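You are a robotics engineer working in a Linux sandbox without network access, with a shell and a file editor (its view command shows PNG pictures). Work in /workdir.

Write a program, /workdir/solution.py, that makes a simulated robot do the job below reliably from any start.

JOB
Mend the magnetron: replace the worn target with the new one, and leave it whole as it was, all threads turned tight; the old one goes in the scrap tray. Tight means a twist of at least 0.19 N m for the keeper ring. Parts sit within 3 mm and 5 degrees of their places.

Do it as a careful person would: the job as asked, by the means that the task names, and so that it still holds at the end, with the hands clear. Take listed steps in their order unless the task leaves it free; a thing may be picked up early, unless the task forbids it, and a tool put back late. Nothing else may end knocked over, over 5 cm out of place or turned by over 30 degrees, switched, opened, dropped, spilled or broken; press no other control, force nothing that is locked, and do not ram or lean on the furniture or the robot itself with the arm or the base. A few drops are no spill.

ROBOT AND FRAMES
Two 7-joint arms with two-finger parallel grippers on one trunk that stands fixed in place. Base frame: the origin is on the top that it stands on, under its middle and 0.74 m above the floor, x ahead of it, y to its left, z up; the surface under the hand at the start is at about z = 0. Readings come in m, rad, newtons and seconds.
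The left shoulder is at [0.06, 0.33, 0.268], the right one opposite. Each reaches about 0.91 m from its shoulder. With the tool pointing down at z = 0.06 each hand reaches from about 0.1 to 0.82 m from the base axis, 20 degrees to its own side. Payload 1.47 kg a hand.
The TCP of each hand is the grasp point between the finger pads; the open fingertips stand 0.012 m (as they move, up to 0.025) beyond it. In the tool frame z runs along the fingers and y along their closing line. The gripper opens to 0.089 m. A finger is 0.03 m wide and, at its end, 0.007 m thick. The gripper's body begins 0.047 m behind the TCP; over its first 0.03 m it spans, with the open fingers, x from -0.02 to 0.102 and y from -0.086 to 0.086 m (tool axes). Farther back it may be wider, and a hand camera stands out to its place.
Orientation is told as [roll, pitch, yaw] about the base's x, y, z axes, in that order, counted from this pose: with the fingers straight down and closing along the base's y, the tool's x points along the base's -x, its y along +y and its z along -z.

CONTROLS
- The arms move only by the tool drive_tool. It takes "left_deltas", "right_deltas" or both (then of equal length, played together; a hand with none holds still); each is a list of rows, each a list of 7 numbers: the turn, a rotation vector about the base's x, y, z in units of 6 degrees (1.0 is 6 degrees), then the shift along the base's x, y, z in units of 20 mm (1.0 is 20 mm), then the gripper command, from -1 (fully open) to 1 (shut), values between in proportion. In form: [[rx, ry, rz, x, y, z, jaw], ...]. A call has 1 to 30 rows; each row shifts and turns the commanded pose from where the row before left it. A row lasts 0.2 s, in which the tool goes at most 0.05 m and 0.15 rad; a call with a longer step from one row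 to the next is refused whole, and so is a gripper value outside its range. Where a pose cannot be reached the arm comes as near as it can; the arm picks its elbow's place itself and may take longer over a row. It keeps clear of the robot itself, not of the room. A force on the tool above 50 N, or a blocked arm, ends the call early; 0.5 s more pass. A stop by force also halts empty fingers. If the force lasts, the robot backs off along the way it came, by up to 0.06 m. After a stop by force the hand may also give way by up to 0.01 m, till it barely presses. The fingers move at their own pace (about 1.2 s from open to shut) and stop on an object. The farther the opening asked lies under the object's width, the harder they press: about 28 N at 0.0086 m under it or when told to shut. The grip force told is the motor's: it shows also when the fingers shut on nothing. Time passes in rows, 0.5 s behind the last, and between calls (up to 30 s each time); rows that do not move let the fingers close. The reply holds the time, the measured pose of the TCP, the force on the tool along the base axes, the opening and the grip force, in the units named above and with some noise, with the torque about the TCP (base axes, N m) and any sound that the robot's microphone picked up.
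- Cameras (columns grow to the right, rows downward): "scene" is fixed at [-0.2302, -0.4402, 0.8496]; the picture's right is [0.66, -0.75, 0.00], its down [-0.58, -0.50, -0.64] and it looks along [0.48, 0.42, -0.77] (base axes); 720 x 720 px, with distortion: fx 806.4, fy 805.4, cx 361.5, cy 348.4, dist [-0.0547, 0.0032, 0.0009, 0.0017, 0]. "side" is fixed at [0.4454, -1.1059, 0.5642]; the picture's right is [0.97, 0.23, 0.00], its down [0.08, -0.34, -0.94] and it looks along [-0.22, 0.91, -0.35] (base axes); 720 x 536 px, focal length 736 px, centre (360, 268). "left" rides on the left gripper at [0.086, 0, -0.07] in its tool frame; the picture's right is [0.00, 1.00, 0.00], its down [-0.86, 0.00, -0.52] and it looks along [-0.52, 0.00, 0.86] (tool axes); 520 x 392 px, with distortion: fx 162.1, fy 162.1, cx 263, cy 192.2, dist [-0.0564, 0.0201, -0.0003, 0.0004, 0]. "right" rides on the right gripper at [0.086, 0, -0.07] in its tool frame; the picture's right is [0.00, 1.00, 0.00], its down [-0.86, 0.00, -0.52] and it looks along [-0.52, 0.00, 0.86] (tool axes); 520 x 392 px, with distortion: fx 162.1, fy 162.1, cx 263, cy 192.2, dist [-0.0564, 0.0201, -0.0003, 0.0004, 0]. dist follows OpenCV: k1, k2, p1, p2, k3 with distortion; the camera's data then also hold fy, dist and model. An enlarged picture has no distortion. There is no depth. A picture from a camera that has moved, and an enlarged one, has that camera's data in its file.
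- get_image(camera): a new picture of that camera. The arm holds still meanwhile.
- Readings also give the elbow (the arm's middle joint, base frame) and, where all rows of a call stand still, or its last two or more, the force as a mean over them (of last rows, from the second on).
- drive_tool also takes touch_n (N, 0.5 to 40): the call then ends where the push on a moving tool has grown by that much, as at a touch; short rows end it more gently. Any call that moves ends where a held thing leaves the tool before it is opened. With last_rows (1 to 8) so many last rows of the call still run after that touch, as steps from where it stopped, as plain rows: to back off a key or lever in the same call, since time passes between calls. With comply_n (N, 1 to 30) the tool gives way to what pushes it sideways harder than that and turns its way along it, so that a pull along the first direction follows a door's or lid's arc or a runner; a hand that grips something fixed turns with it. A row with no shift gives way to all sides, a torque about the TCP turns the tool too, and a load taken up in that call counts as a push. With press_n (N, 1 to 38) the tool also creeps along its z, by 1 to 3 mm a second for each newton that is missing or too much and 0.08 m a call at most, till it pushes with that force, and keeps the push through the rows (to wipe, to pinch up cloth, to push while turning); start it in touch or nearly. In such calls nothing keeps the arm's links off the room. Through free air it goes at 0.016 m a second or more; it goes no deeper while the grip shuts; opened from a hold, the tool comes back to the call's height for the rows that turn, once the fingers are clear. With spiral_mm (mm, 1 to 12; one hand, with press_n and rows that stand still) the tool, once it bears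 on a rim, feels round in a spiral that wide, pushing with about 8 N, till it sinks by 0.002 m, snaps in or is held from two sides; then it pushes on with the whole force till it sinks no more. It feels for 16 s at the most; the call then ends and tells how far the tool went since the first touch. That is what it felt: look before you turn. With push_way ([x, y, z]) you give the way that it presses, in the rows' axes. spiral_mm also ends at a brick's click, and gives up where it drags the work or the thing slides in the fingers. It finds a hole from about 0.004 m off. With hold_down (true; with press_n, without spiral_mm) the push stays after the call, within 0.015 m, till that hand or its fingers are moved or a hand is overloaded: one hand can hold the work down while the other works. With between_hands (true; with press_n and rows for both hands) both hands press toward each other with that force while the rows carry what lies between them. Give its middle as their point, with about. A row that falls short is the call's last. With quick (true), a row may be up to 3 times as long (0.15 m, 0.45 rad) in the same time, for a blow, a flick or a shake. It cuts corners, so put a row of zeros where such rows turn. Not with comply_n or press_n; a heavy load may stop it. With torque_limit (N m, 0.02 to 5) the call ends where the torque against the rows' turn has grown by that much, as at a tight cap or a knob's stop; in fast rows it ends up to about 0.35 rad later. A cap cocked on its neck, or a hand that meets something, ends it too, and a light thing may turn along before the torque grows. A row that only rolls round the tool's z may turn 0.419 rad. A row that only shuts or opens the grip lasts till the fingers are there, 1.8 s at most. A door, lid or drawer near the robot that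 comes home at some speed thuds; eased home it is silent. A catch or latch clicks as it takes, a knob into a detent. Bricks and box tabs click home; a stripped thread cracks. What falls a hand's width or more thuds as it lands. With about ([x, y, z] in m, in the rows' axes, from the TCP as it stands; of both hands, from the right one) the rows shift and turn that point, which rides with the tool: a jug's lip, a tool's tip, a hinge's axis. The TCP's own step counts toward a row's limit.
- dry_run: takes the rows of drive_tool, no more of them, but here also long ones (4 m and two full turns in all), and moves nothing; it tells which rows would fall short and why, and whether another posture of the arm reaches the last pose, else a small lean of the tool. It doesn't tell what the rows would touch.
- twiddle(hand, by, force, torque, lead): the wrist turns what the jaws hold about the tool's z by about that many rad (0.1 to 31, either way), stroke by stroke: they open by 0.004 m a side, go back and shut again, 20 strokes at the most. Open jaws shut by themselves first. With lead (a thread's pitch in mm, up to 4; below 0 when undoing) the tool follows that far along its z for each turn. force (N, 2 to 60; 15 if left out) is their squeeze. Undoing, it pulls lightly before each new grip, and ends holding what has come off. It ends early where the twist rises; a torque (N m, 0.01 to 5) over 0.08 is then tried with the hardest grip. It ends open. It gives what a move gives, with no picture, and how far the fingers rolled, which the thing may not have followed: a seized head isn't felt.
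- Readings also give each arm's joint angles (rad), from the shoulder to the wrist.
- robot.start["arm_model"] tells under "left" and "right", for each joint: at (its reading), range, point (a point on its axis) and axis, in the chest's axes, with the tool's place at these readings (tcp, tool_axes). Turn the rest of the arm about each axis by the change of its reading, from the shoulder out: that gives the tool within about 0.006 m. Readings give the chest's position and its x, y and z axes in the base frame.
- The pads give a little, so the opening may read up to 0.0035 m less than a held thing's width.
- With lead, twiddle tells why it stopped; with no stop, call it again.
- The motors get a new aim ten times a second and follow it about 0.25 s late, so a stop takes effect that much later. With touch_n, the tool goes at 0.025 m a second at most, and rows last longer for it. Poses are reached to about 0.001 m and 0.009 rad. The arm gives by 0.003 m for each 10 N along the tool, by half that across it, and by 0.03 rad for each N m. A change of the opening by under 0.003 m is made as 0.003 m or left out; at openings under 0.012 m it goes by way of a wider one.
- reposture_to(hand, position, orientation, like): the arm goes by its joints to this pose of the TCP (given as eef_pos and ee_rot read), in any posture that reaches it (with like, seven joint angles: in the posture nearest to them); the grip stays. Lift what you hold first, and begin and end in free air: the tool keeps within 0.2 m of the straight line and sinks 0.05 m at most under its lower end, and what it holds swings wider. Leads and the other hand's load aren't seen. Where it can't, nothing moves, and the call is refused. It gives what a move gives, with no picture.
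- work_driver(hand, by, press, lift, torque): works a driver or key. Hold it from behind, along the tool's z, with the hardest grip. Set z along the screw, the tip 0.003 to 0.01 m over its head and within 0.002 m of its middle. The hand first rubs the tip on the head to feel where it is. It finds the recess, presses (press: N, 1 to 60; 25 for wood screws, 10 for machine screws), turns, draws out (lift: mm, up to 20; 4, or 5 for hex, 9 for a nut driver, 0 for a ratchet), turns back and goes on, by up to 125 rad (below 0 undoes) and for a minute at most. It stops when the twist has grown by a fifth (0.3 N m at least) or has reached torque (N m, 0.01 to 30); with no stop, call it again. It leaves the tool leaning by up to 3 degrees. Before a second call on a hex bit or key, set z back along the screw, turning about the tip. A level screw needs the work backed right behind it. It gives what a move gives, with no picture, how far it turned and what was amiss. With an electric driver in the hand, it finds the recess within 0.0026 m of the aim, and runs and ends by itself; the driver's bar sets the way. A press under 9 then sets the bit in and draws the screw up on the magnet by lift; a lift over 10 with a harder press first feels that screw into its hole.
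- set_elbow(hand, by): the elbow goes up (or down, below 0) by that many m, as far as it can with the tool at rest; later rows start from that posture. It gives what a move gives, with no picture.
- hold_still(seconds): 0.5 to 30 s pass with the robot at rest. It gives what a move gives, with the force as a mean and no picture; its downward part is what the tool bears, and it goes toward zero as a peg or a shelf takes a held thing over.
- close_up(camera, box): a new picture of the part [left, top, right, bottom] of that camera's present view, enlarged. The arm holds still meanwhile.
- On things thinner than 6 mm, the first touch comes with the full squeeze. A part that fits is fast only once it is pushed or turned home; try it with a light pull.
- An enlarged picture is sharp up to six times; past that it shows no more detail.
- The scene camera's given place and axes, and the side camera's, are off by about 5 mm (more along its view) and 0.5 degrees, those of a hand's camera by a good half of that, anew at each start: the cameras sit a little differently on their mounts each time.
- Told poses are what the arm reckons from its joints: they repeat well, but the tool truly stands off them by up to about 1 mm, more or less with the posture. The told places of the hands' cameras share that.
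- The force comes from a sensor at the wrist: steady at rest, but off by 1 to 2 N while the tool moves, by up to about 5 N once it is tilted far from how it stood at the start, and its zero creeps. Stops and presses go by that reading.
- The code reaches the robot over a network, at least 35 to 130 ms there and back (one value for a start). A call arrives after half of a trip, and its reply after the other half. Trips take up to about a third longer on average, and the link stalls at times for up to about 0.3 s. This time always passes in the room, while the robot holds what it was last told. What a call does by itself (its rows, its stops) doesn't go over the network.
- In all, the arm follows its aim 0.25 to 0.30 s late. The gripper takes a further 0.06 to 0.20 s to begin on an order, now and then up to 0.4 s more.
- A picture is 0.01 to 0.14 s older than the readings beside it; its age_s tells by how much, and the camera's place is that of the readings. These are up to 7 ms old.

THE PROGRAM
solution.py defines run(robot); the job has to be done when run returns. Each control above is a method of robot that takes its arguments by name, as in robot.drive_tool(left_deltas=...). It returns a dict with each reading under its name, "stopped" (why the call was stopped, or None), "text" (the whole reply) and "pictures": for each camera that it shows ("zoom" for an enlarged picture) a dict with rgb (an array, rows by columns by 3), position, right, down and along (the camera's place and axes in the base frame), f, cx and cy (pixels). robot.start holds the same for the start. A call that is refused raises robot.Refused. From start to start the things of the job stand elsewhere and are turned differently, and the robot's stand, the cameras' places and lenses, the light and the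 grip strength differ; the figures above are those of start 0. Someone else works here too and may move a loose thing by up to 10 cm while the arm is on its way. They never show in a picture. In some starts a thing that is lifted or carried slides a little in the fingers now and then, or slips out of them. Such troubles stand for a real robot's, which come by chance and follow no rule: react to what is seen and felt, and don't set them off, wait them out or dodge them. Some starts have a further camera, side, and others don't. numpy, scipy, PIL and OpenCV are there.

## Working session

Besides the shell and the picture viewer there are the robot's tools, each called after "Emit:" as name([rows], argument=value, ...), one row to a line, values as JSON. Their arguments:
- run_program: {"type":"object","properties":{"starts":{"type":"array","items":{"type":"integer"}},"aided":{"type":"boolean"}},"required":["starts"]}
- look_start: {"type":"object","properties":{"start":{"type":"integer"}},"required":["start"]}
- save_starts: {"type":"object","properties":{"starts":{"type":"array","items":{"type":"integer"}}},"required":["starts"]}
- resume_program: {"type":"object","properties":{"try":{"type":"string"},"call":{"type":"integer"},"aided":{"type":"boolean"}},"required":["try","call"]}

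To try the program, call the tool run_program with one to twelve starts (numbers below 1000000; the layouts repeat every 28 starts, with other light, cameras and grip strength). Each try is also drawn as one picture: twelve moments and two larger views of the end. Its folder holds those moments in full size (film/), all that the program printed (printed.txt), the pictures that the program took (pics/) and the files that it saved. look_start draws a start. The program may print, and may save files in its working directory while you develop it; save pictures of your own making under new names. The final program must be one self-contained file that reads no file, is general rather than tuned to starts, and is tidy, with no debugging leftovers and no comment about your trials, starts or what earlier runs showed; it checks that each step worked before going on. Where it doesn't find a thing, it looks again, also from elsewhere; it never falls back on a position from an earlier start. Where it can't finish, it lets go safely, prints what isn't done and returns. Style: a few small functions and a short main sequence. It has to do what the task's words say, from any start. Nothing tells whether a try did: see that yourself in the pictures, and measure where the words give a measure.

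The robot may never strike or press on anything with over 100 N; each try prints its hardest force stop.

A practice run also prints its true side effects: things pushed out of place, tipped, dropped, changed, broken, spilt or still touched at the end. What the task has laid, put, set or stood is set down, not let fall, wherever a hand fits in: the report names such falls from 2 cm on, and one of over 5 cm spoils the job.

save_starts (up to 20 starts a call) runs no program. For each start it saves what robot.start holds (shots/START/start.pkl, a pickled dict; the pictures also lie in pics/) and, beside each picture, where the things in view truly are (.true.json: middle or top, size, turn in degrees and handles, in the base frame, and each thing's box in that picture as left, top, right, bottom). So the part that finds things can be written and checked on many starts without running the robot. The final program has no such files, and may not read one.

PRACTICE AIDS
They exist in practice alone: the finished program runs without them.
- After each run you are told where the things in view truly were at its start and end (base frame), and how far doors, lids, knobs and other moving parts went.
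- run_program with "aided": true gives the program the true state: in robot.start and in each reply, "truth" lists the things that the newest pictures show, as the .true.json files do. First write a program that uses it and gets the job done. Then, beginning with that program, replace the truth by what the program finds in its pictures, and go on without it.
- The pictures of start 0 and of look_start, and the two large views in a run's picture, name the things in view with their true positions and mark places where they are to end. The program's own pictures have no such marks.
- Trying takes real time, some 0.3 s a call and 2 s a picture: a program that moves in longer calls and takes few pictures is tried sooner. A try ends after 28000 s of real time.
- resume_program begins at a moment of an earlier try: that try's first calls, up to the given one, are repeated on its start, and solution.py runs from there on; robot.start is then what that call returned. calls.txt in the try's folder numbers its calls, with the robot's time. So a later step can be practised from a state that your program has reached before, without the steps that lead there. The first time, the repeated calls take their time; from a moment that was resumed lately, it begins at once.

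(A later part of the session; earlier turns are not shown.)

```bash
cd /workdir && cat s2/a_head.py s2/b_shapes.py s2/c_sight.py
```

```text
"""Replace the worn target of a magnetron.

One arm does the work and its hand camera finds the things by their edges.
Every grasp and every fit begins with a close look and ends with a check.
Lengths are in m and angles in rad, except that shapes are drawn in mm.
"""
from contextlib import suppress
from dataclasses import dataclass, field
from functools import cache, cached_property
from itertools import product

import cv2
import numpy as np
from scipy import ndimage
from scipy.optimize import least_squares
from scipy.spatial.transform import Rotation

TAU = 2 * np.pi
UP = np.array([0.0, 0.0, 1.0])


class Failure(Exception):
    """The job cannot be finished."""


class Mishap(Exception):
    """A step went wrong in a way that a new attempt can mend."""


# --------------------------------------------------------------------- geometry

def unit(v):
    return v / np.maximum(np.linalg.norm(v, axis=-1, keepdims=True), 1e-12)


def wrap(angle):
    return (angle + np.pi) % TAU - np.pi


def heading(angle):
    return np.stack([np.cos(angle), np.sin(angle), np.zeros_like(angle)], axis=-1)


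def bearing(v):
    return np.arctan2(v[..., 1], v[..., 0])


def rotation(vector):
    return Rotation.from_rotvec(vector).as_matrix()


def at_height(point, z):
    return np.array([point[0], point[1], z])


def apart(a, b):
    """Horizontal distance."""
    return np.linalg.norm(np.asarray(a)[..., :2] - np.asarray(b)[..., :2], axis=-1)


def around(count):
    return np.arange(count) * TAU / count


def steps(half, step):
    return np.arange(-half, half + step / 2, step)


def lattice(xs, ys, zs=(0.0,)):
    return np.stack(np.meshgrid(xs, ys, zs, indexing="ij"), axis=-1).reshape(-1, 3)


@dataclass
class Frame:
    """Where a rigid thing is and how it is turned."""
    position: np.ndarray
    axes: np.ndarray = field(default_factory=lambda: np.eye(3))

    def __matmul__(self, inner):
        return Frame(self.place(inner.position), self.axes @ inner.axes)

    def place(self, points):
        return self.position + points @ self.axes.T

    def local(self, points):
        return (points - self.position) @ self.axes

    def seen_from(self, outer):
        return Frame(outer.local(self.position), outer.axes.T @ self.axes)

    def nudged(self, shift, turn=(0.0, 0.0, 0.0)):
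        return Frame(self.position + shift, rotation(turn) @ self.axes)

    def swung(self, angle, pivot):
        """Turned about the vertical through one of its own points."""
        turned = self.nudged(0, angle * UP)
        return turned.nudged(self.place(pivot) - turned.place(pivot))

    @property
    def tilt(self):
        return np.arccos(np.clip(self.axes[2, 2], -1, 1))

    @property
    def turn(self):
        return np.arctan2(self.axes[1, 0] - self.axes[0, 1], self.axes[0, 0] + self.axes[1, 1])


# ----------------------------------------------------------------------- shapes

class Shape:
    """A rigid body: points on its edges, the edges' directions, and a test for its inside."""

    def __init__(self, points, tangents, contains, wall=np.zeros((0, 2))):
        self.points, self.tangents, self.contains = points, tangents, contains
        self.wall = wall        # (radius, z) along a round wall whose outline shows

    def __add__(self, other):
        return Shape(np.vstack([self.points, other.points]), np.vstack([self.tangents, other.tangents]),
                     lambda p: self.contains(p) | other.contains(p), self.wall)

    def moved(self, x=0.0, y=0.0, z=0.0, turn=0.0):
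        frame = Frame(np.array([x, y, z]) / 1000, rotation(UP * turn))
        return Shape(frame.place(self.points), self.tangents @ frame.axes.T, lambda p: self.contains(frame.local(p)))

    def plain(self):
        """The same body as a thing that only hides others."""
        return Shape(self.points[:0], self.tangents[:0], self.contains)

    @cached_property
    def skin(self):
        """Points all over the surface, a millimetre apart."""
        spans = [np.arange(low + 0.0005, high, 0.001) for low, high in zip(self.points.min(0), self.points.max(0))]
        points = lattice(*spans)
        solid = self.contains(points).reshape([len(span) for span in spans])
        return points[(solid & ~ndimage.binary_erosion(solid)).ravel()]

    def edges(self, frame, eye):
        """The edges that can be seen from the eye, in the body's own axes."""
        eye, (radii, heights) = frame.local(eye), self.wall.T[..., None]
        spread = np.arccos(np.minimum(radii[:, 0] / np.hypot(*eye[:2]), 1))
        sides = np.vstack([radii * heading(bearing(eye) + way * spread) + heights * UP for way in (-1, 1)])
        points, tangents = np.vstack([self.points, sides]), np.vstack([self.tangents, 0 * sides + UP])
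        depths = np.cumsum(np.geomspace(0.0006, 0.004, 60))[:, None, None]
        seen = ~self.contains(points + depths * unit(eye - points)).any(axis=0)
        return points[seen], tangents[seen]


def turned(*profile, count=48):
    """A body turned about z from a closed profile of (radius, z) corners."""
    profile = np.array(profile, dtype=float)
    low = profile[:, 1].min() - 1
    section = np.zeros((int(10 * np.ptp(profile[:, 1])) + 20, int(10 * profile[:, 0].max()) + 10), np.uint8)
    cv2.fillPoly(section, [np.int32(np.round(10 * (profile - (0, low))))], 1)
    section = cv2.erode(section, np.ones((3, 3), np.uint8)).astype(bool)

    def contains(p):
        row = np.clip(1e4 * p[..., 2] - 10 * low, 0, section.shape[0] - 1)
        column = np.minimum(1e4 * np.hypot(p[..., 0], p[..., 1]), section.shape[1] - 1)
        return section[row.astype(int), column.astype(int)]

    circles = [(r * heading(around(count)) + z * UP) / 1000 for r, z in profile if r > 0]
    wall = profile[profile[:, 0] > profile[:, 0].max() - 0.2]
    wall = np.linspace(wall[0], wall[-1], int(np.ptp(wall[:, 1]) / 1.5) + 2)[1:-1] / 1000
    return Shape(np.vstack(circles), np.tile(heading(around(count) + TAU / 4), (len(circles), 1)), contains, wall)


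def disc(radius, bottom, top, count=48):
    return turned((0, bottom), (radius, bottom), (radius, top), (0, top), count=count)


def block(*spans, spacing=5, along=(0, 1)):
    """A box over these spans of x, y and z, with the edges that run along the given axes."""
    low, high = np.array(spans, dtype=float).T
    edges = [lattice(*spans[:k], np.arange(low[k] + spacing / 2, high[k], spacing), *spans[k + 1:]) for k in along]
    return Shape(np.vstack(edges) / 1000, np.repeat(np.eye(3)[list(along)], list(map(len, edges)), axis=0),
                 lambda p: np.all((1000 * p > low + 0.1) & (1000 * p < high - 0.1), axis=-1))


def tray_shape():
    """A square tray with a thin wall."""
    side = np.vstack([lattice([x], steps(42, 6), [z]) for x, z in ((59.6, 24), (58.1, 25.5), (53.5, 4), (56, 0))])
    turns = [rotation(UP * angle) for angle in around(4)]
    return Shape(np.vstack([side @ turn.T for turn in turns]) / 1000,
                 np.repeat([turn[:, 1] for turn in turns], len(side), axis=0),
                 lambda p: (np.max(abs(p[..., :2]), axis=-1) < 0.0595) & (p[..., 2] < 0.025)
                 & ((np.max(abs(p[..., :2]), axis=-1) > 0.0565) | (p[..., 2] < 0.0038)))


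BASE = block((-65.25, 65.25), (-90.5, 90.5), (0, 5.6)) + turned((0, 5), (56.4, 5), (56.5, 17), (0, 17))
BOLTS = [disc(4, 17, 22).moved(*46 * heading(angle)[:2]) for angle in around(8) + TAU / 16]
FITTINGS = sum(BOLTS, block((50, 65), (-19, 19), (5, 17)) + block((-10, 10), (-76, -56), (5, 16)))
CATHODE = turned((0, 17), (29.5, 17), (29.5, 32), (26.4, 32), (26.4, 46), (22.2, 46), (22.2, 61.6),
                 (20.2, 61.6), (20.2, 60), (0, 60))
BARE_MAGNETRON = (block((-65, 65), (-90, 90), (0, 8)) + disc(57.5, 5, 17) + FITTINGS + CATHODE
                  + disc(6.5, 5, 112).moved(y=-66))
WHOLE_MAGNETRON = (BASE + disc(28, 101.7, 103.2) + turned((0, 125), (10.45, 130.1), (0, 130.1)).moved(y=-66)
                   + (disc(29.5, 15, 75) + disc(26, 75, 99) + block((-6, 6), (-55, -28), (101, 104))
                      + (disc(11, 101, 130) + disc(6, 5, 101)).moved(y=-66)).plain())
SHUTTER = (turned((0, 15), (10.9, 15), (10.9, 28.5), (0, 30), count=24)
           + block((-9.2, 9.2), (-9.2, 9.2), (0, 15), spacing=3, along=(0, 1, 2)).moved(turn=TAU / 8)
           + block((9, 39), (-6, 6), (0, 2.4), spacing=2, along=[0])
           + (turned((0, 0.5), (28, 2.15), (0, 2.15)) + disc(28, 0.5, 2.15).plain()).moved(x=66.3))
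CHIMNEY = turned((23.05, 1.1), (24, 0), (26, 0.5), (26, 23.4), (25.6, 24.2), (24, 24.2), (23.05, 23.1))
SHIELD = turned((26.8, 1), (27.8, 0), (29.6, 0.3), (29.6, 42.4), (28.7, 43.5), (22.75, 43.5), (22.75, 49.1),
                (21.4, 50.5), (19.6, 50.3), (19.6, 40), (26.8, 40))
RING = turned((22.25, 1), (23.2, 0), (25.5, 0.3), (25.6, 13.9), (24.7, 15.15), (17.95, 15.15), (16.55, 13.5),
              (16.6, 12), (22.25, 12))
WORN_TARGET = turned((0, 0), (19.06, 0.5), (19.1, 5.95), (15.4, 6.5), (11, 2.7), (6.65, 6.5), (0, 6.5))
NEW_TARGET = turned((0, 0), (19.13, 0.35), (19.13, 5.7), (18.6, 6.35), (0, 6.35))
STAND = turned((0, 0), (30.07, 0), (30.07, 5.7), (28.1, 7.85), (12.1, 7.85), (12.1, 26), (0, 26))
STAND_HEIGHT = 0.026
TRAY = tray_shape()
TRAY_FLOOR = 0.004


# --------------------------------------------------------------------- pictures

def sample(image, pixels):
    """The image's values at pixels (..., 2), interpolated."""
    flat = np.clip(pixels, -9, 9999).astype(np.float32).reshape(-1, 2)
    padded = np.resize(flat, (len(flat) // 1024 + 1, 1024, 2))
    values = cv2.remap(image, padded, None, cv2.INTER_LINEAR, borderMode=cv2.BORDER_REPLICATE)
    return values.reshape((-1,) + image.shape[2:])[:len(flat)].reshape(pixels.shape[:-1] + image.shape[2:])


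class View:
    """A picture and the camera that took it; the mount error corrects the camera's told place."""

    def __init__(self, picture, mount_error=np.zeros(6)):
        self.rgb = np.asarray(picture["rgb"], dtype=np.float32)
        self.told = Frame(np.array(picture["position"], dtype=float),
                          np.array([picture["right"], picture["down"], picture["along"]], dtype=float).T)
        self.focal = np.array([picture["f"], picture.get("fy", picture["f"])])
        self.centre = np.array([picture["cx"], picture["cy"]])
        self.dist = picture.get("dist")
        self.gradients = {}
        self.correct(mount_error)

    def correct(self, mount_error):
        self.camera = self.told @ Frame(mount_error[:3], rotation(mount_error[3:]))

    def project(self, points):
        local = self.camera.local(points)
        xy = local[..., :2] / np.maximum(local[..., 2:], 1e-3)
        if self.dist is not None:
            r2 = np.minimum(np.sum(xy ** 2, axis=-1, keepdims=True), 9.0)
            xy = xy * (1 + self.dist[0] * r2 + self.dist[1] * r2 ** 2)
        return xy * self.focal + self.centre

    def inside(self, pixels):
        height, width = self.rgb.shape[:2]
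        return (abs(pixels[..., 0] - width / 2) < width / 2 - 4) & (abs(pixels[..., 1] - height / 2) < height / 2 - 4)

    def outline(self, points, tangents):
        """Pixels of edge points, and the edges' normals in the picture."""
        pixels = self.project(points)
        return pixels, unit(self.project(points + 1e-4 * tangents) - pixels)[..., ::-1] * (1, -1)

    def contrast(self, pixels, normals, blur):
        """How clearly the picture shows an edge with this normal at these pixels, from 0 to 1."""
        if blur not in self.gradients:
            logs = cv2.GaussianBlur(np.log(self.rgb + 20), (0, 0), blur)
            gx, gy = (cv2.Sobel(logs, -1, *order, scale=blur / 8) for order in ((1, 0), (0, 1)))
            self.gradients[blur] = np.stack([np.sum(g, axis=-1) for g in (gx * gx, gx * gy, gy * gy)], axis=-1)
        xx, xy, yy = np.moveaxis(sample(self.gradients[blur], pixels), -1, 0)
        nx, ny = np.moveaxis(normals.astype(np.float32), -1, 0)
        across = np.maximum(nx * nx * xx + 2 * nx * ny * xy + ny * ny * yy, 0)
        strength = np.maximum(np.sqrt(across) - 2 * np.sqrt(np.maximum(xx + yy - across, 0)), 0)
        return self.inside(pixels) * strength / (strength + 0.025)

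    def nearest_edges(self, pixels, normals, reach):
        """The best edge within reach along each normal: how far off it is, and its contrast."""
        offsets = steps(reach + 0.5, 0.5)
        line = self.contrast(pixels[:, None] + offsets[:, None] * normals[:, None], normals[:, None], 1.0)
        before, here, after = line[:, :-2], line[:, 1:-1], line[:, 2:]
        peaks = here * ((here > before) & (here >= after) & (here > 0.2))
        exact = offsets[1:-1] + 0.25 * (before - after) / np.minimum(before - 2 * here + after, -1e-6)
        best = np.arange(len(line)), np.argmax(peaks * np.exp(-(offsets[1:-1] / (0.6 * reach)) ** 2), axis=1)
        return np.where(peaks[best] > 0, exact[best], 0), peaks[best]


def coverage(found, normals):
    """The share of an outline that shows, as a geometric mean over two directions: a straight edge proves little."""
    directions = (normals[..., 0] + 1j * normals[..., 1]) ** 2
    seen, whole = (np.mean(w, axis=-1) ** 2 - abs(np.mean(w * directions, axis=-1)) ** 2 for w in (found, 1 + 0 * found))
    return np.sqrt(np.maximum(seen, 0) / np.maximum(whole, 0.1))


def match_edges(layout, spread, reaches):
    """Adjust parameters, each free by about its spread, until the model's edges lie on the pictures'.

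    layout(parameters) gives (view, points, tangents) for each picture.
    Returns the parameters and the share of the edges that were found.
    """
    def gaps(x):
        return [np.sum((view.project(points) - pixels) * normals, axis=-1)
                for (view, points, _), (pixels, normals, _) in zip(layout(x * spread), targets)]

    def misses(x):
        scaled = weights * np.concatenate(gaps(x)) / (reach / 6)
        return np.append(reach / 6 * np.sign(scaled) * np.sqrt(np.log1p(scaled ** 2)), 0.3 * x)

    x = np.zeros(len(spread))
    for reach in reaches:
        targets = []
        for view, points, tangents in layout(x * spread):
            pixels, normals = view.outline(points, tangents)
            offsets, weights = view.nearest_edges(pixels, normals, reach)
            targets.append((pixels + offsets[:, None] * normals, normals, weights))
        weights = np.concatenate([target[2] for target in targets])
        x = least_squares(misses, x, max_nfev=6).x
    return x * spread, np.mean([coverage((abs(gap) < 1) & (contrast > 0), normals)
                                for gap, (_, normals, contrast) in zip(gaps(x), targets)])


def scan(shape, frame, shifts, views, step):
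    """How well the two best pictures show the shape at each of the shifts, which lie a step apart."""
    middle = frame.nudged(shifts.mean(axis=0))
    scores = []
    for view in views:
        points, tangents = (a[::len(a) // 100 + 1] for a in shape.edges(middle, view.camera.position))
        pixels, normals = view.outline(frame.place(points) + shifts[:, None], tangents @ frame.axes.T)
        blur = 0.5 * step * view.focal[0] / np.linalg.norm(middle.position - view.camera.position)
        scores.append(coverage(view.contrast(pixels, normals, max(1.0, round(2 * blur) / 2)), normals))
    return np.sort(scores, axis=0)[-2:].mean(axis=0)


def refine(shape, frame, views, spread, reaches=(6, 4, 3, 2.5)):
    """The shape's exact frame, given a near one, and the share of its edges that were found.

    The arm's place is not quite as told, so the sight lines of the views may pass each other by a little.
    """
    seen = [(view, *shape.edges(frame, view.camera.position)) for view in views]
    across = unit(np.cross(*(views[k].camera.position - frame.position for k in (0, -1))))

    def layout(step):
        moved = frame.nudged(step[:3], frame.axes @ step[3:6])
        return [(view, moved.place(points) + way * step[6] * across, tangents @ moved.axes.T)
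                for way, (view, points, tangents) in zip(np.linspace(-1, 1, len(seen)), seen)]

    step, support = match_edges(layout, np.array([*spread, 0.0003]), reaches)
    return frame.nudged(step[:3], frame.axes @ step[3:6]), support


def refine_with_mount(shape, frame, views):
    """Like refine for a thing that stands on the top, but also returns the error of the camera's mount."""
    seen = [(view, *shape.edges(frame, view.camera.position)) for view in views]

    def layout(x):
        moved = frame.nudged(x[6:9], x[9] * UP)
        for view in views:
            view.correct(x[:6])
        return [(view, moved.place(points), tangents @ moved.axes.T) for view, points, tangents in seen]

    spread = np.array([0.003] * 3 + [0.005] * 3 + [0.005, 0.005, 0.0, 0.05])
    x, support = match_edges(layout, spread, (16, 12, 9, 6, 4, 3, 2.5, 2.5))
    return frame.nudged(x[6:9], x[9] * UP), support, x[:6]


def best_few(points, scores, count, distance):
    """Indices of the highest scores whose points lie at least the distance apart."""
    chosen, scores = [], np.array(scores, dtype=float)
    while len(chosen) < count and np.isfinite(scores).any():
        chosen.append(np.argmax(scores))
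        scores[np.linalg.norm(points - points[chosen[-1]], axis=1) < distance] = -np.inf
    return chosen


def measure(thing, guess, views):
    """The thing's frame near the guess, and the share of its edges that were found.

    A tilt away from the guess is only believed if it is distinct.
    """
    shifts = lattice(steps(0.005, 0.001), steps(0.005, 0.001), steps(0.006, 0.001) - 0.003)
    shape, turn = thing.shape, 0.0 if thing.round else 0.03
    guesses = [guess.swung(angle, thing.middle) for angle in ([0.0] if thing.round else steps(3 * turn, turn))]
    guess, scores = max(((frame, scan(shape, frame, shifts, views, 0.001) - 4 * np.linalg.norm(shifts, axis=1))
                         for frame in guesses), key=lambda trial: trial[1].max())
    spread = [0.002] * 3 + list(turn * abs(guess.axes[2]))
    frame, support = max((refine(shape, guess.nudged(shifts[k]), views, spread, (4, 3, 2.5))
                          for k in best_few(shifts, scores, 3, 0.0018)), key=lambda fit: fit[1])
    tilted, more = refine(shape, frame, views, [0.002] * 3 + [0.06, 0.06, turn], (10, 8, 6, 4, 3, 2.5))
    distinct = (more - support - 0.02) * tilted.seen_from(frame).tilt > 0.001
    return (tilted, more) if distinct else (frame, support)
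```

```bash
cd /workdir && cat s2/d_things.py s2/e_bench.py s2/f_hand.py
```

```text
# ----------------------------------------------------------------------- things

def spun(count, tilt=np.eye(3)):
    """An attitude at so many turns about the vertical."""
    return [rotation(UP * turn) @ tilt for turn in around(count)]


def tilted(*angles):
    """The attitudes of a round thing at these angles from upright."""
    return [axes for angle in angles for axes in spun(max(int(24 * np.sin(angle)), 1), rotation([angle, 0, 0]))]


@dataclass(eq=False)
class Thing:
    name: str
    shape: Shape
    attitudes: list             # ways in which it may lie
    round: bool = True
    floors: tuple = (0.0,)      # heights on which it may stand
    seat: Frame = None          # its place on the magnetron
    sure: float = 0.55          # the share of its edges that leaves no doubt
    frame: Frame = None         # where it was last seen
    lost: bool = True

    def put_at(self, frame):
        self.frame, self.lost = frame, False

    def is_seat(self, frame):
        return self.seat is not None and np.linalg.norm(self.seat.local(frame.position) - 0.005 * UP) < 0.007

    @cached_property
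    def middle(self):
        return (self.shape.points.min(axis=0) + self.shape.points.max(axis=0)) / 2

    @cached_property
    def radius(self):
        return np.linalg.norm(self.shape.points - self.middle, axis=1).max()

    @property
    def centre(self):
        return self.frame.place(self.middle)


HOME = (0.002, 0.0013, 0.03)    # how far aside, how high and how tilted a part may sit in its seat


@dataclass(eq=False)
class Part(Thing):
    sure: float = 0.67
    width: float = 0.0          # between the fingers
    reach: float = 0.006        # how far the fingertips go past half its height
    push_opening: float = 0.0   # of the fingers, when their tips press it home
    leeway: tuple = (0.002, 0.005, 0.09)    # like HOME, before it is made fast
    either_way_up: bool = False
    grip_side: float = None     # the direction in which it was last gripped, in its own axes
    misses: int = 0             # attempts to take it since it was last held


def make_parts():
    """Shutter, chimney, ground shield, keeper ring, worn and new target, with seats in the magnetron's axes."""
    two_sided, one_sided = tilted(*np.linspace(0, np.pi / 2, 5)), tilted(*np.linspace(0, np.pi, 9))
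    rests = [axes for roll_pitch in ((0, 0), (1.71, -0.2), (-1.71, -0.2), (np.pi, 0.315))
             for axes in spun(36, Rotation.from_euler("xy", roll_pitch).as_matrix())]
    return [Part("shutter", SHUTTER, rests, round=False, width=0.0245, reach=-0.003,
                 seat=Frame(np.array([0, -0.0654, 0.101]), rotation(UP * np.pi / 2))),
            Part("chimney", CHIMNEY, two_sided, seat=Frame(0.075 * UP), width=0.052, either_way_up=True, leeway=HOME),
            Part("ground shield", SHIELD, one_sided, seat=Frame(0.032 * UP), width=0.059, reach=0.002,
                 push_opening=0.034),
            Part("keeper ring", RING, one_sided, seat=Frame(0.0547 * UP), width=0.051),
            Part("worn target", WORN_TARGET, one_sided, seat=Frame(0.06 * UP), width=0.038, either_way_up=True),
            Part("new target", NEW_TARGET, two_sided, seat=Frame(0.06 * UP), width=0.038, either_way_up=True,
                 floors=(0.0, STAND_HEIGHT), leeway=(0.0013, 0.003, 0.06))]


# -------------------------------------------------------------------- the bench

OVERLAP = 0.22          # the share of a thing that may seem to lie in others, since they overhang and give way
CELL = 0.005
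CORNER = np.array([-0.05, -0.80])
GRID = lattice(CORNER[0] + CELL * np.arange(150), CORNER[1] + CELL * np.arange(320)).reshape(150, 320, 3)


def signed_distance(blocked):
    return CELL * (ndimage.distance_transform_edt(~blocked) - ndimage.distance_transform_edt(blocked))


def bare_top(view):
    """Where a whole picture shows the blue top; the white gripper body tells the colour cast."""
    logs = np.log(cv2.GaussianBlur(view.rgb, (0, 0), 0.8) + 8)
    tints = logs[..., ::2] - logs[..., 1:2]
    red, blue = np.moveaxis(tints - np.median(tints[-40:, 180:340], axis=(0, 1)), -1, 0)
    bluish = blue - red > 0.2
    if not bluish.any():
        return bluish
    depth, hue, light = (a - np.median(a[bluish]) for a in (np.log(np.maximum(blue - red, 1e-3)),
                                                           np.arctan2(blue, -red), logs[..., 1]))
    patches, _ = ndimage.label(ndimage.binary_opening((depth > -1.2) & (abs(hue) < 0.4) & (light > -0.7), iterations=2))
    return (patches > 0) & (np.bincount(patches.ravel())[patches] > 2000)


def free_cells(views):
    """The cells of the grid that some picture shows bare."""
    free = np.zeros(GRID.shape[:2], bool)
    for view in views:
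        pixels, eye = view.project(GRID), view.camera.position
        free |= ((apart(GRID, eye) < 1.6 * eye[2]) & view.inside(pixels)
                 & (sample(bare_top(view).astype(np.float32), pixels) > 0.9))
    return ndimage.binary_closing(ndimage.binary_opening(free))


class Relief:
    """How high things stand over each millimetre of the bench, with a tight and with a roomy margin."""

    def __init__(self, things, clutter):
        heights = cv2.resize(clutter.astype(np.float32), None, fx=5, fy=5)
        for thing in things:
            points = thing.frame.place(thing.shape.skin)
            np.maximum.at(heights, self.cells(points), points[:, 2] + 0.0005)
        self.tight, self.roomy = (cv2.dilate(heights, cv2.getStructuringElement(cv2.MORPH_ELLIPSE, (size, size)))
                                  for size in (3, 19))
        self.covered = self.tight[self.cells(GRID)] > 0

    def cells(self, points):
        index = np.clip(np.round(1000 * (points[..., :2] - CORNER)) + 2, 0, 5 * np.array(GRID.shape[:2]) - 1)
        return index[..., 0].astype(int), index[..., 1].astype(int)

    def gap(self, points, roomy=False):
        """How far a body of points (..., n, 3) can sink before it touches."""
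        return np.min(points[..., 2] - (self.roomy if roomy else self.tight)[self.cells(points)], axis=-1)

    def overlap(self, points):
        """The share of a body of points (..., n, 3) that lies within things."""
        return np.mean(points[..., 2] < self.tight[self.cells(points)] - 0.0025, axis=-1)


def lack(need, have):
    return np.maximum(need - have, 0)


class Bench:
    """What is known of the top and of the things on it."""

    def __init__(self):
        self.parts = make_parts()
        self.magnetron = Thing("magnetron", WHOLE_MAGNETRON, spun(36), round=False)
        self.tray = Thing("scrap tray", TRAY, spun(36)[:9], round=False)
        self.stand = Thing("new target on its stand", STAND + NEW_TARGET.moved(z=1000 * STAND_HEIGHT), spun(1))
        self.free = np.zeros(GRID.shape[:2], bool)
        self.clutter = np.zeros(GRID.shape[:2])

    def others(self, without):
        return [thing for thing in (self.magnetron, self.tray, self.stand, *self.parts)
                if thing is not without and not thing.lost]

    def rivals(self, thing):
        """The known things that a search might take for this one."""
        others = self.others(thing)
        if isinstance(thing, Part):
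            return [part for part in others if part in self.parts and part.round and not part.is_seat(part.frame)]
        return [other for other in others if other not in self.parts]

    def relief(self, without=None, clutter=True):
        return Relief(self.others(without), clutter * self.clutter)

    def map_clutter(self):
        """What is neither bare nor known counts as an obstacle that rises steeply from its front.

        Off the top may be a wall, whose upstand looks like more of the top.
        """
        known = signed_distance(self.relief(clutter=False).covered) < 0.012
        unknown = ndimage.binary_opening(~self.free & ~known, iterations=3)
        hull = cv2.convexHull(np.int32(np.argwhere(self.free)[:, ::-1]))
        top = cv2.fillConvexPoly(np.zeros(self.free.shape, np.uint8), hull, 1)
        top = ndimage.binary_erosion(top, np.ones((2 * round(0.11 / CELL) + 1, 3)))
        x = GRID[..., 0]
        behind_front = x - np.maximum.accumulate(np.where(unknown & (x > 0.15), CORNER[0], x), axis=0)
        depth = np.maximum(ndimage.maximum_filter1d(behind_front, 21, axis=1), -signed_distance(~self.free))
        self.clutter = np.where(top | (x < 0.1), unknown * np.minimum(0.05 + 2.5 * depth, 0.27), 0.6)

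    def in_tray(self, part):
        inside = self.tray.frame.local(part.centre)
        return not part.lost and np.max(abs(inside[:2])) < 0.045 and inside[2] < 0.025

    def parking(self, part, shoulder):
        """Bare places near the magnetron with room for the hand, there and on the way; the best first."""
        room = signed_distance(~self.free | self.relief(part).covered)
        span, way = apart(GRID, shoulder), self.magnetron.frame.position - GRID
        tightness = np.float32(lack(0.13, signed_distance(self.clutter > 0)) + lack(part.radius + 0.02, room))
        costs = (np.linalg.norm(way, axis=-1) + 10 * (lack(0.29, span) + lack(span, 0.62) + lack(0.13, GRID[..., 0]))
                 + 17 * lack(part.radius + 0.02, room) + 3 * lack(part.radius + 0.065, room) + 3 * tightness
                 + sum(sample(tightness, ((GRID + share * way)[..., :2] - CORNER)[..., ::-1] / CELL)
                       for share in (0.25, 0.5, 0.75)))
        spots = GRID.reshape(-1, 3)
        level = rotation(UP * part.frame.turn)
        return [Frame(spots[k] - at_height(level @ part.middle, 0), level)
                for k in best_few(spots, -costs.ravel(), 3, 0.04)]


def likelihood(frame):
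    """Things seldom stay on edge, and are easily imagined so."""
    return 1 - 0.1 * np.sin(frame.tilt)


def may_rest(thing, frame, relief):
    """Whether the thing could lie like this: in its seat, on a floor, or on other things but not in them."""
    body = frame.place(thing.shape.skin)
    foot = body[:, 2].min()
    borne = relief.gap(body) < 0.004 or any(abs(foot - floor) < 0.004 for floor in thing.floors)
    perched = abs(frame.axes[2, 2]) < 0.3 and foot > max(0.012, 2 * thing.middle[2])
    return thing.is_seat(frame) or borne and relief.overlap(body) < OVERLAP and not perched


def plausible(thing, fits, relief):
    """Those of the fits, each a frame and its support, in which the thing may rest; the best first."""
    return sorted((fit for fit in fits if may_rest(thing, fit[0], relief)), key=lambda fit: -fit[1] * likelihood(fit[0]))


def resting_frames(thing, views, spots, step, relief):
    """Frames in which the thing might rest with its middle over one of the spots; the best seen first."""
    frames, scores = [], []
    for axes in thing.attitudes:
        frame = Frame(-axes @ thing.middle, axes)
        body = frame.place(thing.shape.points[::len(thing.shape.points) // 100 + 1])
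        level = spots - UP * body[:, 2].min()
        rise = -relief.gap(body + level[:, None])
        shifts = np.vstack([level + UP * floor for floor in thing.floors] + [(level + UP * rise[:, None])[rise > 0.002]])
        shifts = shifts[relief.overlap(body + shifts[:, None]) < OVERLAP]
        score = scan(thing.shape, frame, shifts, views, step) * likelihood(frame)
        for k in best_few(shifts, score, 10 if np.sin(frame.tilt) < 0.1 and thing.round else 3, 0.02):
            frames.append(frame.nudged(shifts[k]))
            scores.append(score[k])
    return [frames[k] for k in np.argsort(scores)[::-1]]


# --------------------------------------------------------------------- the hand

POINTING_DOWN = np.diag([-1.0, 1.0, -1.0])
FULL_OPENING = 0.089
PLAY = 0.011            # by how much open fingers are wider than a part


def tip_length(opening):
    """How far the fingertips stand beyond the TCP; the fingers swing on 55 mm links."""
    return np.sqrt(0.055 ** 2 - (opening / 2 - 0.009) ** 2) - 0.030


@cache
def fingers(width, play=PLAY):
    """Points on the fingers, from open by the play to shut on this width, in tool axes."""
    ys = width / 2 + np.linspace(0.002, 0.008 + play / 2, 5)
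    return lattice(steps(0.015, 0.003), [*ys, *-ys], tip_length(width) - np.array([0, 0.012, 0.024]))


@cache
def hand_body(width):
    """Points on the finger links, the gripper's body, its camera and the wrist, in tool axes."""
    links = [lattice(steps(0.02, 0.008), np.array([-1, 1]) * ((width + PLAY) / 2 + out), [tip_length(width) - back])
             for out, back in ((0.012, 0.03), (0.02, 0.036), (0.031, 0.045), (0.042, 0.053))]
    rings = [(0.03, 0.075), (0.043, 0.075), *product([0.056], np.geomspace(0.075, 0.33, 20))]
    wrist = [radius * heading(around(24)) - UP * back for radius, back in rings]
    return np.vstack([*links, *wrist, lattice(steps(0.02, 0.01), steps(0.06, 0.01), [-0.047]),
                      lattice(np.linspace(0.03, 0.108, 9), steps(0.024, 0.008), [-0.047])])


@dataclass
class Pose:
    """A tool pose. The yaw is not wrapped; the lean is a rotation vector in tool axes."""
    position: np.ndarray
    yaw: float
    lean: np.ndarray = field(default_factory=lambda: np.zeros(3))

    @cached_property
    def frame(self):
        return Frame(self.position, rotation(UP * self.yaw) @ POINTING_DOWN @ rotation(self.lean))

    @staticmethod
    def of(frame, yaw_near):
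        yaw = yaw_near + wrap(Frame(frame.position, frame.axes @ POINTING_DOWN).turn - yaw_near)
        lean = Rotation.from_matrix(frame.seen_from(Pose(frame.position, yaw).frame).axes).as_rotvec()
        return Pose(frame.position, yaw, lean)

    def shifted(self, shift, turn=0.0):
        return Pose(self.position + shift, self.yaw + turn, self.lean)

    def at(self, z):
        return Pose(at_height(self.position, z), self.yaw, self.lean)

    def angle_to(self, other):
        return abs(other.yaw - self.yaw) + np.linalg.norm(other.lean - self.lean)

    def line_to(self, goal, step, turn_step):
        """Evenly spaced poses from here (left out) to the goal."""
        count = max(np.linalg.norm(goal.position - self.position) / step, self.angle_to(goal) / turn_step, 1)
        return [Pose(self.position + share * (goal.position - self.position), self.yaw + share * (goal.yaw - self.yaw),
                     self.lean + share * (goal.lean - self.lean))
                for share in np.linspace(0, 1, int(np.ceil(count - 1e-6)) + 1)[1:]]


class Hand:
    """One arm with its gripper and camera."""

    def __init__(self, robot, name):
        self.robot, self.name, self.reply = robot, name, robot.start
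        self.side = 1 if name == "left" else -1
        self.shoulder, self.other_shoulder = (at_height(robot.start["arm_model"][arm]["point"][0], 0.0)
                                              for arm in ("left", "right")[::self.side])
        self.aim, self.opening, self.sounds = self.pose, FULL_OPENING, ""
        self.load = self.hold = None        # the part that it carries, and its frame in tool axes
        self.lens = View(robot.start["pictures"][name])
        self.mount, self.mount_error = self.lens.told.seen_from(self.pose.frame), np.zeros(6)

    def reading(self, key):
        return np.array(self.reply[f"{self.name}_{key}"], dtype=float)

    @property
    def position(self):
        return self.reading("eef_pos")

    @property
    def pose(self):
        axes = Rotation.from_euler("xyz", self.reading("ee_rot")).as_matrix() @ POINTING_DOWN
        roll = self.side * self.reading("joint angles")[6]
        return Pose.of(Frame(self.position, axes), self.easy_yaw(self.position) + roll)

    def easy_yaw(self, position):
        """The yaw at which the wrist is in the middle of its range."""
        return bearing(position - self.shoulder) + np.pi

    def stance(self, frame):
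        return Pose.of(frame, self.easy_yaw(frame.position))

    def strain(self, pose):
        """A cost that grows toward the ends of the wrist's range and of the arm's reach, and near the robot.

        A tool that points away from the shoulder brings the forearm down, so that costs too.
        """
        roll = abs(pose.yaw - self.easy_yaw(pose.position))
        arm = at_height(pose.frame.place(-0.247 * UP), 0) - self.shoulder
        span, outward = np.linalg.norm(arm), unit(arm) @ pose.frame.axes[:, 2]
        room = apart(pose.frame.place(hand_body(0.06)), self.other_shoulder).min()
        return (0.02 * roll + lack(roll, 2.4) + 5 * lack(outward, 0.25)
                + 20 * (lack(span, 0.69) + lack(0.2, span) + lack(0.11, room) + lack(0.05, pose.position[0])))

    def outline(self):
        """Points on the hand with its load, or on the empty hand at any opening, in tool axes."""
        widths = [self.load.width] if self.load else np.linspace(0, FULL_OPENING - PLAY, 4)
        load = [self.hold.place(self.load.shape.skin[::23])] if self.load else []
        return np.vstack([*map(fingers, widths), *map(hand_body, widths), *load])

    def rows(self, poses):
        jaw = float(np.clip(1 - 2 * self.opening / FULL_OPENING, -1, 1))
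        rows = []
        for a, b in zip([self.aim] + poses, poses):
            turn = Rotation.from_matrix(b.frame.axes @ a.frame.axes.T).as_rotvec() / np.radians(6)
            shift = (np.round(b.position, 4) - np.round(a.position, 4)) / 0.02
            rows.append([*map(float, turn), *map(float, shift), jaw])
        return {f"{self.name}_deltas": rows}

    def drive(self, poses, **options):
        """Run through the poses. Returns False if the move ended on the way."""
        for first in range(0, len(poses), 30):
            chunk = poses[first:first + 30]
            self.reply = self.robot.drive_tool(**self.rows(chunk), **options)
            self.sounds += self.reply["text"]
            if self.reply["stopped"] or "out of reach" in self.reply["text"] or "press_n" in options:
                self.aim = self.pose
                if self.load and "left the tool" in str(self.reply["stopped"]):
                    raise Mishap("it slipped out of the fingers")
                return False
            self.aim = chunk[-1]
        return True

    def move(self, goal, speed=0.1, turn_speed=0.7, **options):
        return self.drive(self.aim.line_to(goal, speed / 5, turn_speed / 5), **options)

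    def feel_down(self, z, speed, force):
        """Go down to z, or until the tool touches something. Returns how far above z it stopped."""
        before = self.aim
        if not self.move(before.at(z), speed, touch_n=force):
            self.aim = before.at(self.position[2])
        return self.position[2] - z

    def settle(self, position):
        """Nudge the aim until the tool is measured over the position; the joints move in small steps."""
        for _ in range(4):
            miss = at_height(position - self.position, 0)
            if np.linalg.norm(miss) < 0.0004:
                break
            self.drive([self.aim.shifted(miss * (1.0 if np.linalg.norm(miss) > 0.001 else 0.6))] * 2)

    def route(self, goal, relief):
        """The way to the goal, or to as near above it as is safe: round the shoulders, and just over all things."""
        way = [self.aim] + self.aim.line_to(goal, 0.007, 0.047)
        for shoulder in (self.shoulder, self.other_shoulder):
            outward = np.array([at_height(pose.position, 0) - shoulder for pose in way])
            spans = np.linalg.norm(outward, axis=1)
            detours = lack(np.minimum(0.24, np.linspace(spans[0], spans[-1], len(way))), spans)
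            way = [pose.shifted(unit(out) * detour) for pose, out, detour in zip(way, outward, detours)]
        outline, clearance = self.outline(), 0.013 if self.load else 0.02
        needs = [pose.position[2] + clearance - relief.gap(pose.frame.place(outline), roomy=True) for pose in way]
        needs = np.maximum(ndimage.maximum_filter1d(needs, 5), min(self.aim.position[2], goal.position[2]))
        needs[[0, -1]] = np.maximum(needs[[0, -1]], [self.aim.position[2], goal.position[2]])
        index = np.arange(len(way))
        heights = np.max(needs - 0.007 * abs(index - index[:, None]), axis=1)
        corners = [pose.at(z) for pose, z in zip(way, heights)]
        return corners[:-1:3] + [corners[-1], goal.at(needs[-1])]

    def reaches(self, poses):
        try:
            return "every row is in reach" in self.robot.dry_run(**self.rows(poses))["text"]
        except self.robot.Refused:
            return False

    def go_to_best(self, options, relief):
        """Travel to the cheapest option in reach and return it; each is (cost, pose, poses to follow, ...)."""
        costs = np.array([cost + max(map(self.strain, [pose, *later])) for cost, pose, later, *_ in options])
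        for _ in range(min(len(options), 50)):
            best = np.argmin(costs)
            _, goal, later, *_ = options[best]
            way = self.route(goal, relief)
            low = max(pose.position[2] for pose in way) < 0.45
            if low and self.reaches(way[:-2:len(way) // 12 + 1] + way[-2:] + later) and self.follow(way):
                return options[best]
            costs += [0.3 * (goal.angle_to(pose) < 0.3 and apart(goal.position, pose.position) < 0.03)
                      for _, pose, *_ in options]
            costs[best] = np.inf
        raise Mishap("the hand cannot get there")

    def follow(self, way):
        """Go along a route, then put the elbow back up. Returns False if the arm fell short.

        A press leaves the arm's aim off its place, which shows once it is in free air.
        """
        poses = [pose for a, b in zip([self.aim] + way, way) for pose in a.line_to(b, 0.031, 0.145)]
        arrived = self.drive(poses) or np.linalg.norm(self.position - way[-1].position) < 0.004
        if not arrived and self.reply["stopped"]:
            raise Mishap("the arm was held up")
        if np.linalg.norm(self.position - self.aim.position) > 0.0015:
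            self.aim = self.pose
        if abs(self.reading("joint angles")[4]) > 0.2 and np.linalg.norm(self.aim.lean) < 0.2:
            self.reply = self.robot.set_elbow(hand=self.name, by=0.3)
        return arrived

    def reposture(self, like):
        """Keep the tool's pose, in the posture nearest to these joint angles."""
        with suppress(self.robot.Refused):
            self.reply = self.robot.reposture_to(hand=self.name, position=self.position.tolist(),
                                                 orientation=self.reading("ee_rot").tolist(), like=like)
            self.aim = self.pose

    def rise(self, relief):
        self.follow(self.route(self.aim.shifted(0.03 * UP), relief))

    def grip(self, opening):
        self.opening, self.load = opening, None
        self.drive([self.aim] * 2)

    def grips(self, part):
        return abs(self.reading("width") - part.width + 0.0005) < 0.003

    def rest(self):
        self.reply = self.robot.hold_still(seconds=0.5)

    def look(self):
        return View(self.robot.get_image(camera=self.name)["pictures"][self.name], self.mount_error)

    def look_closely(self, point, radius):
        """An enlarged picture of what lies within the radius of the point."""
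        self.lens.camera = self.pose.frame @ self.mount
        pixels = self.lens.project(point + radius * unit(lattice(*[(-1, 0, 1)] * 3)))
        size = np.array(self.lens.rgb.shape[1::-1])
        box = size * np.clip(np.max(np.ptp(pixels, axis=0) / size), 1 / 6, 1)
        corner = np.clip((pixels.min(axis=0) + pixels.max(axis=0) - box) / 2, 0, size - box)
        reply = self.robot.close_up(camera=self.name, box=[int(v) for v in (*corner, *(corner + box))])
        return View(reply["pictures"]["zoom"], self.mount_error)
```

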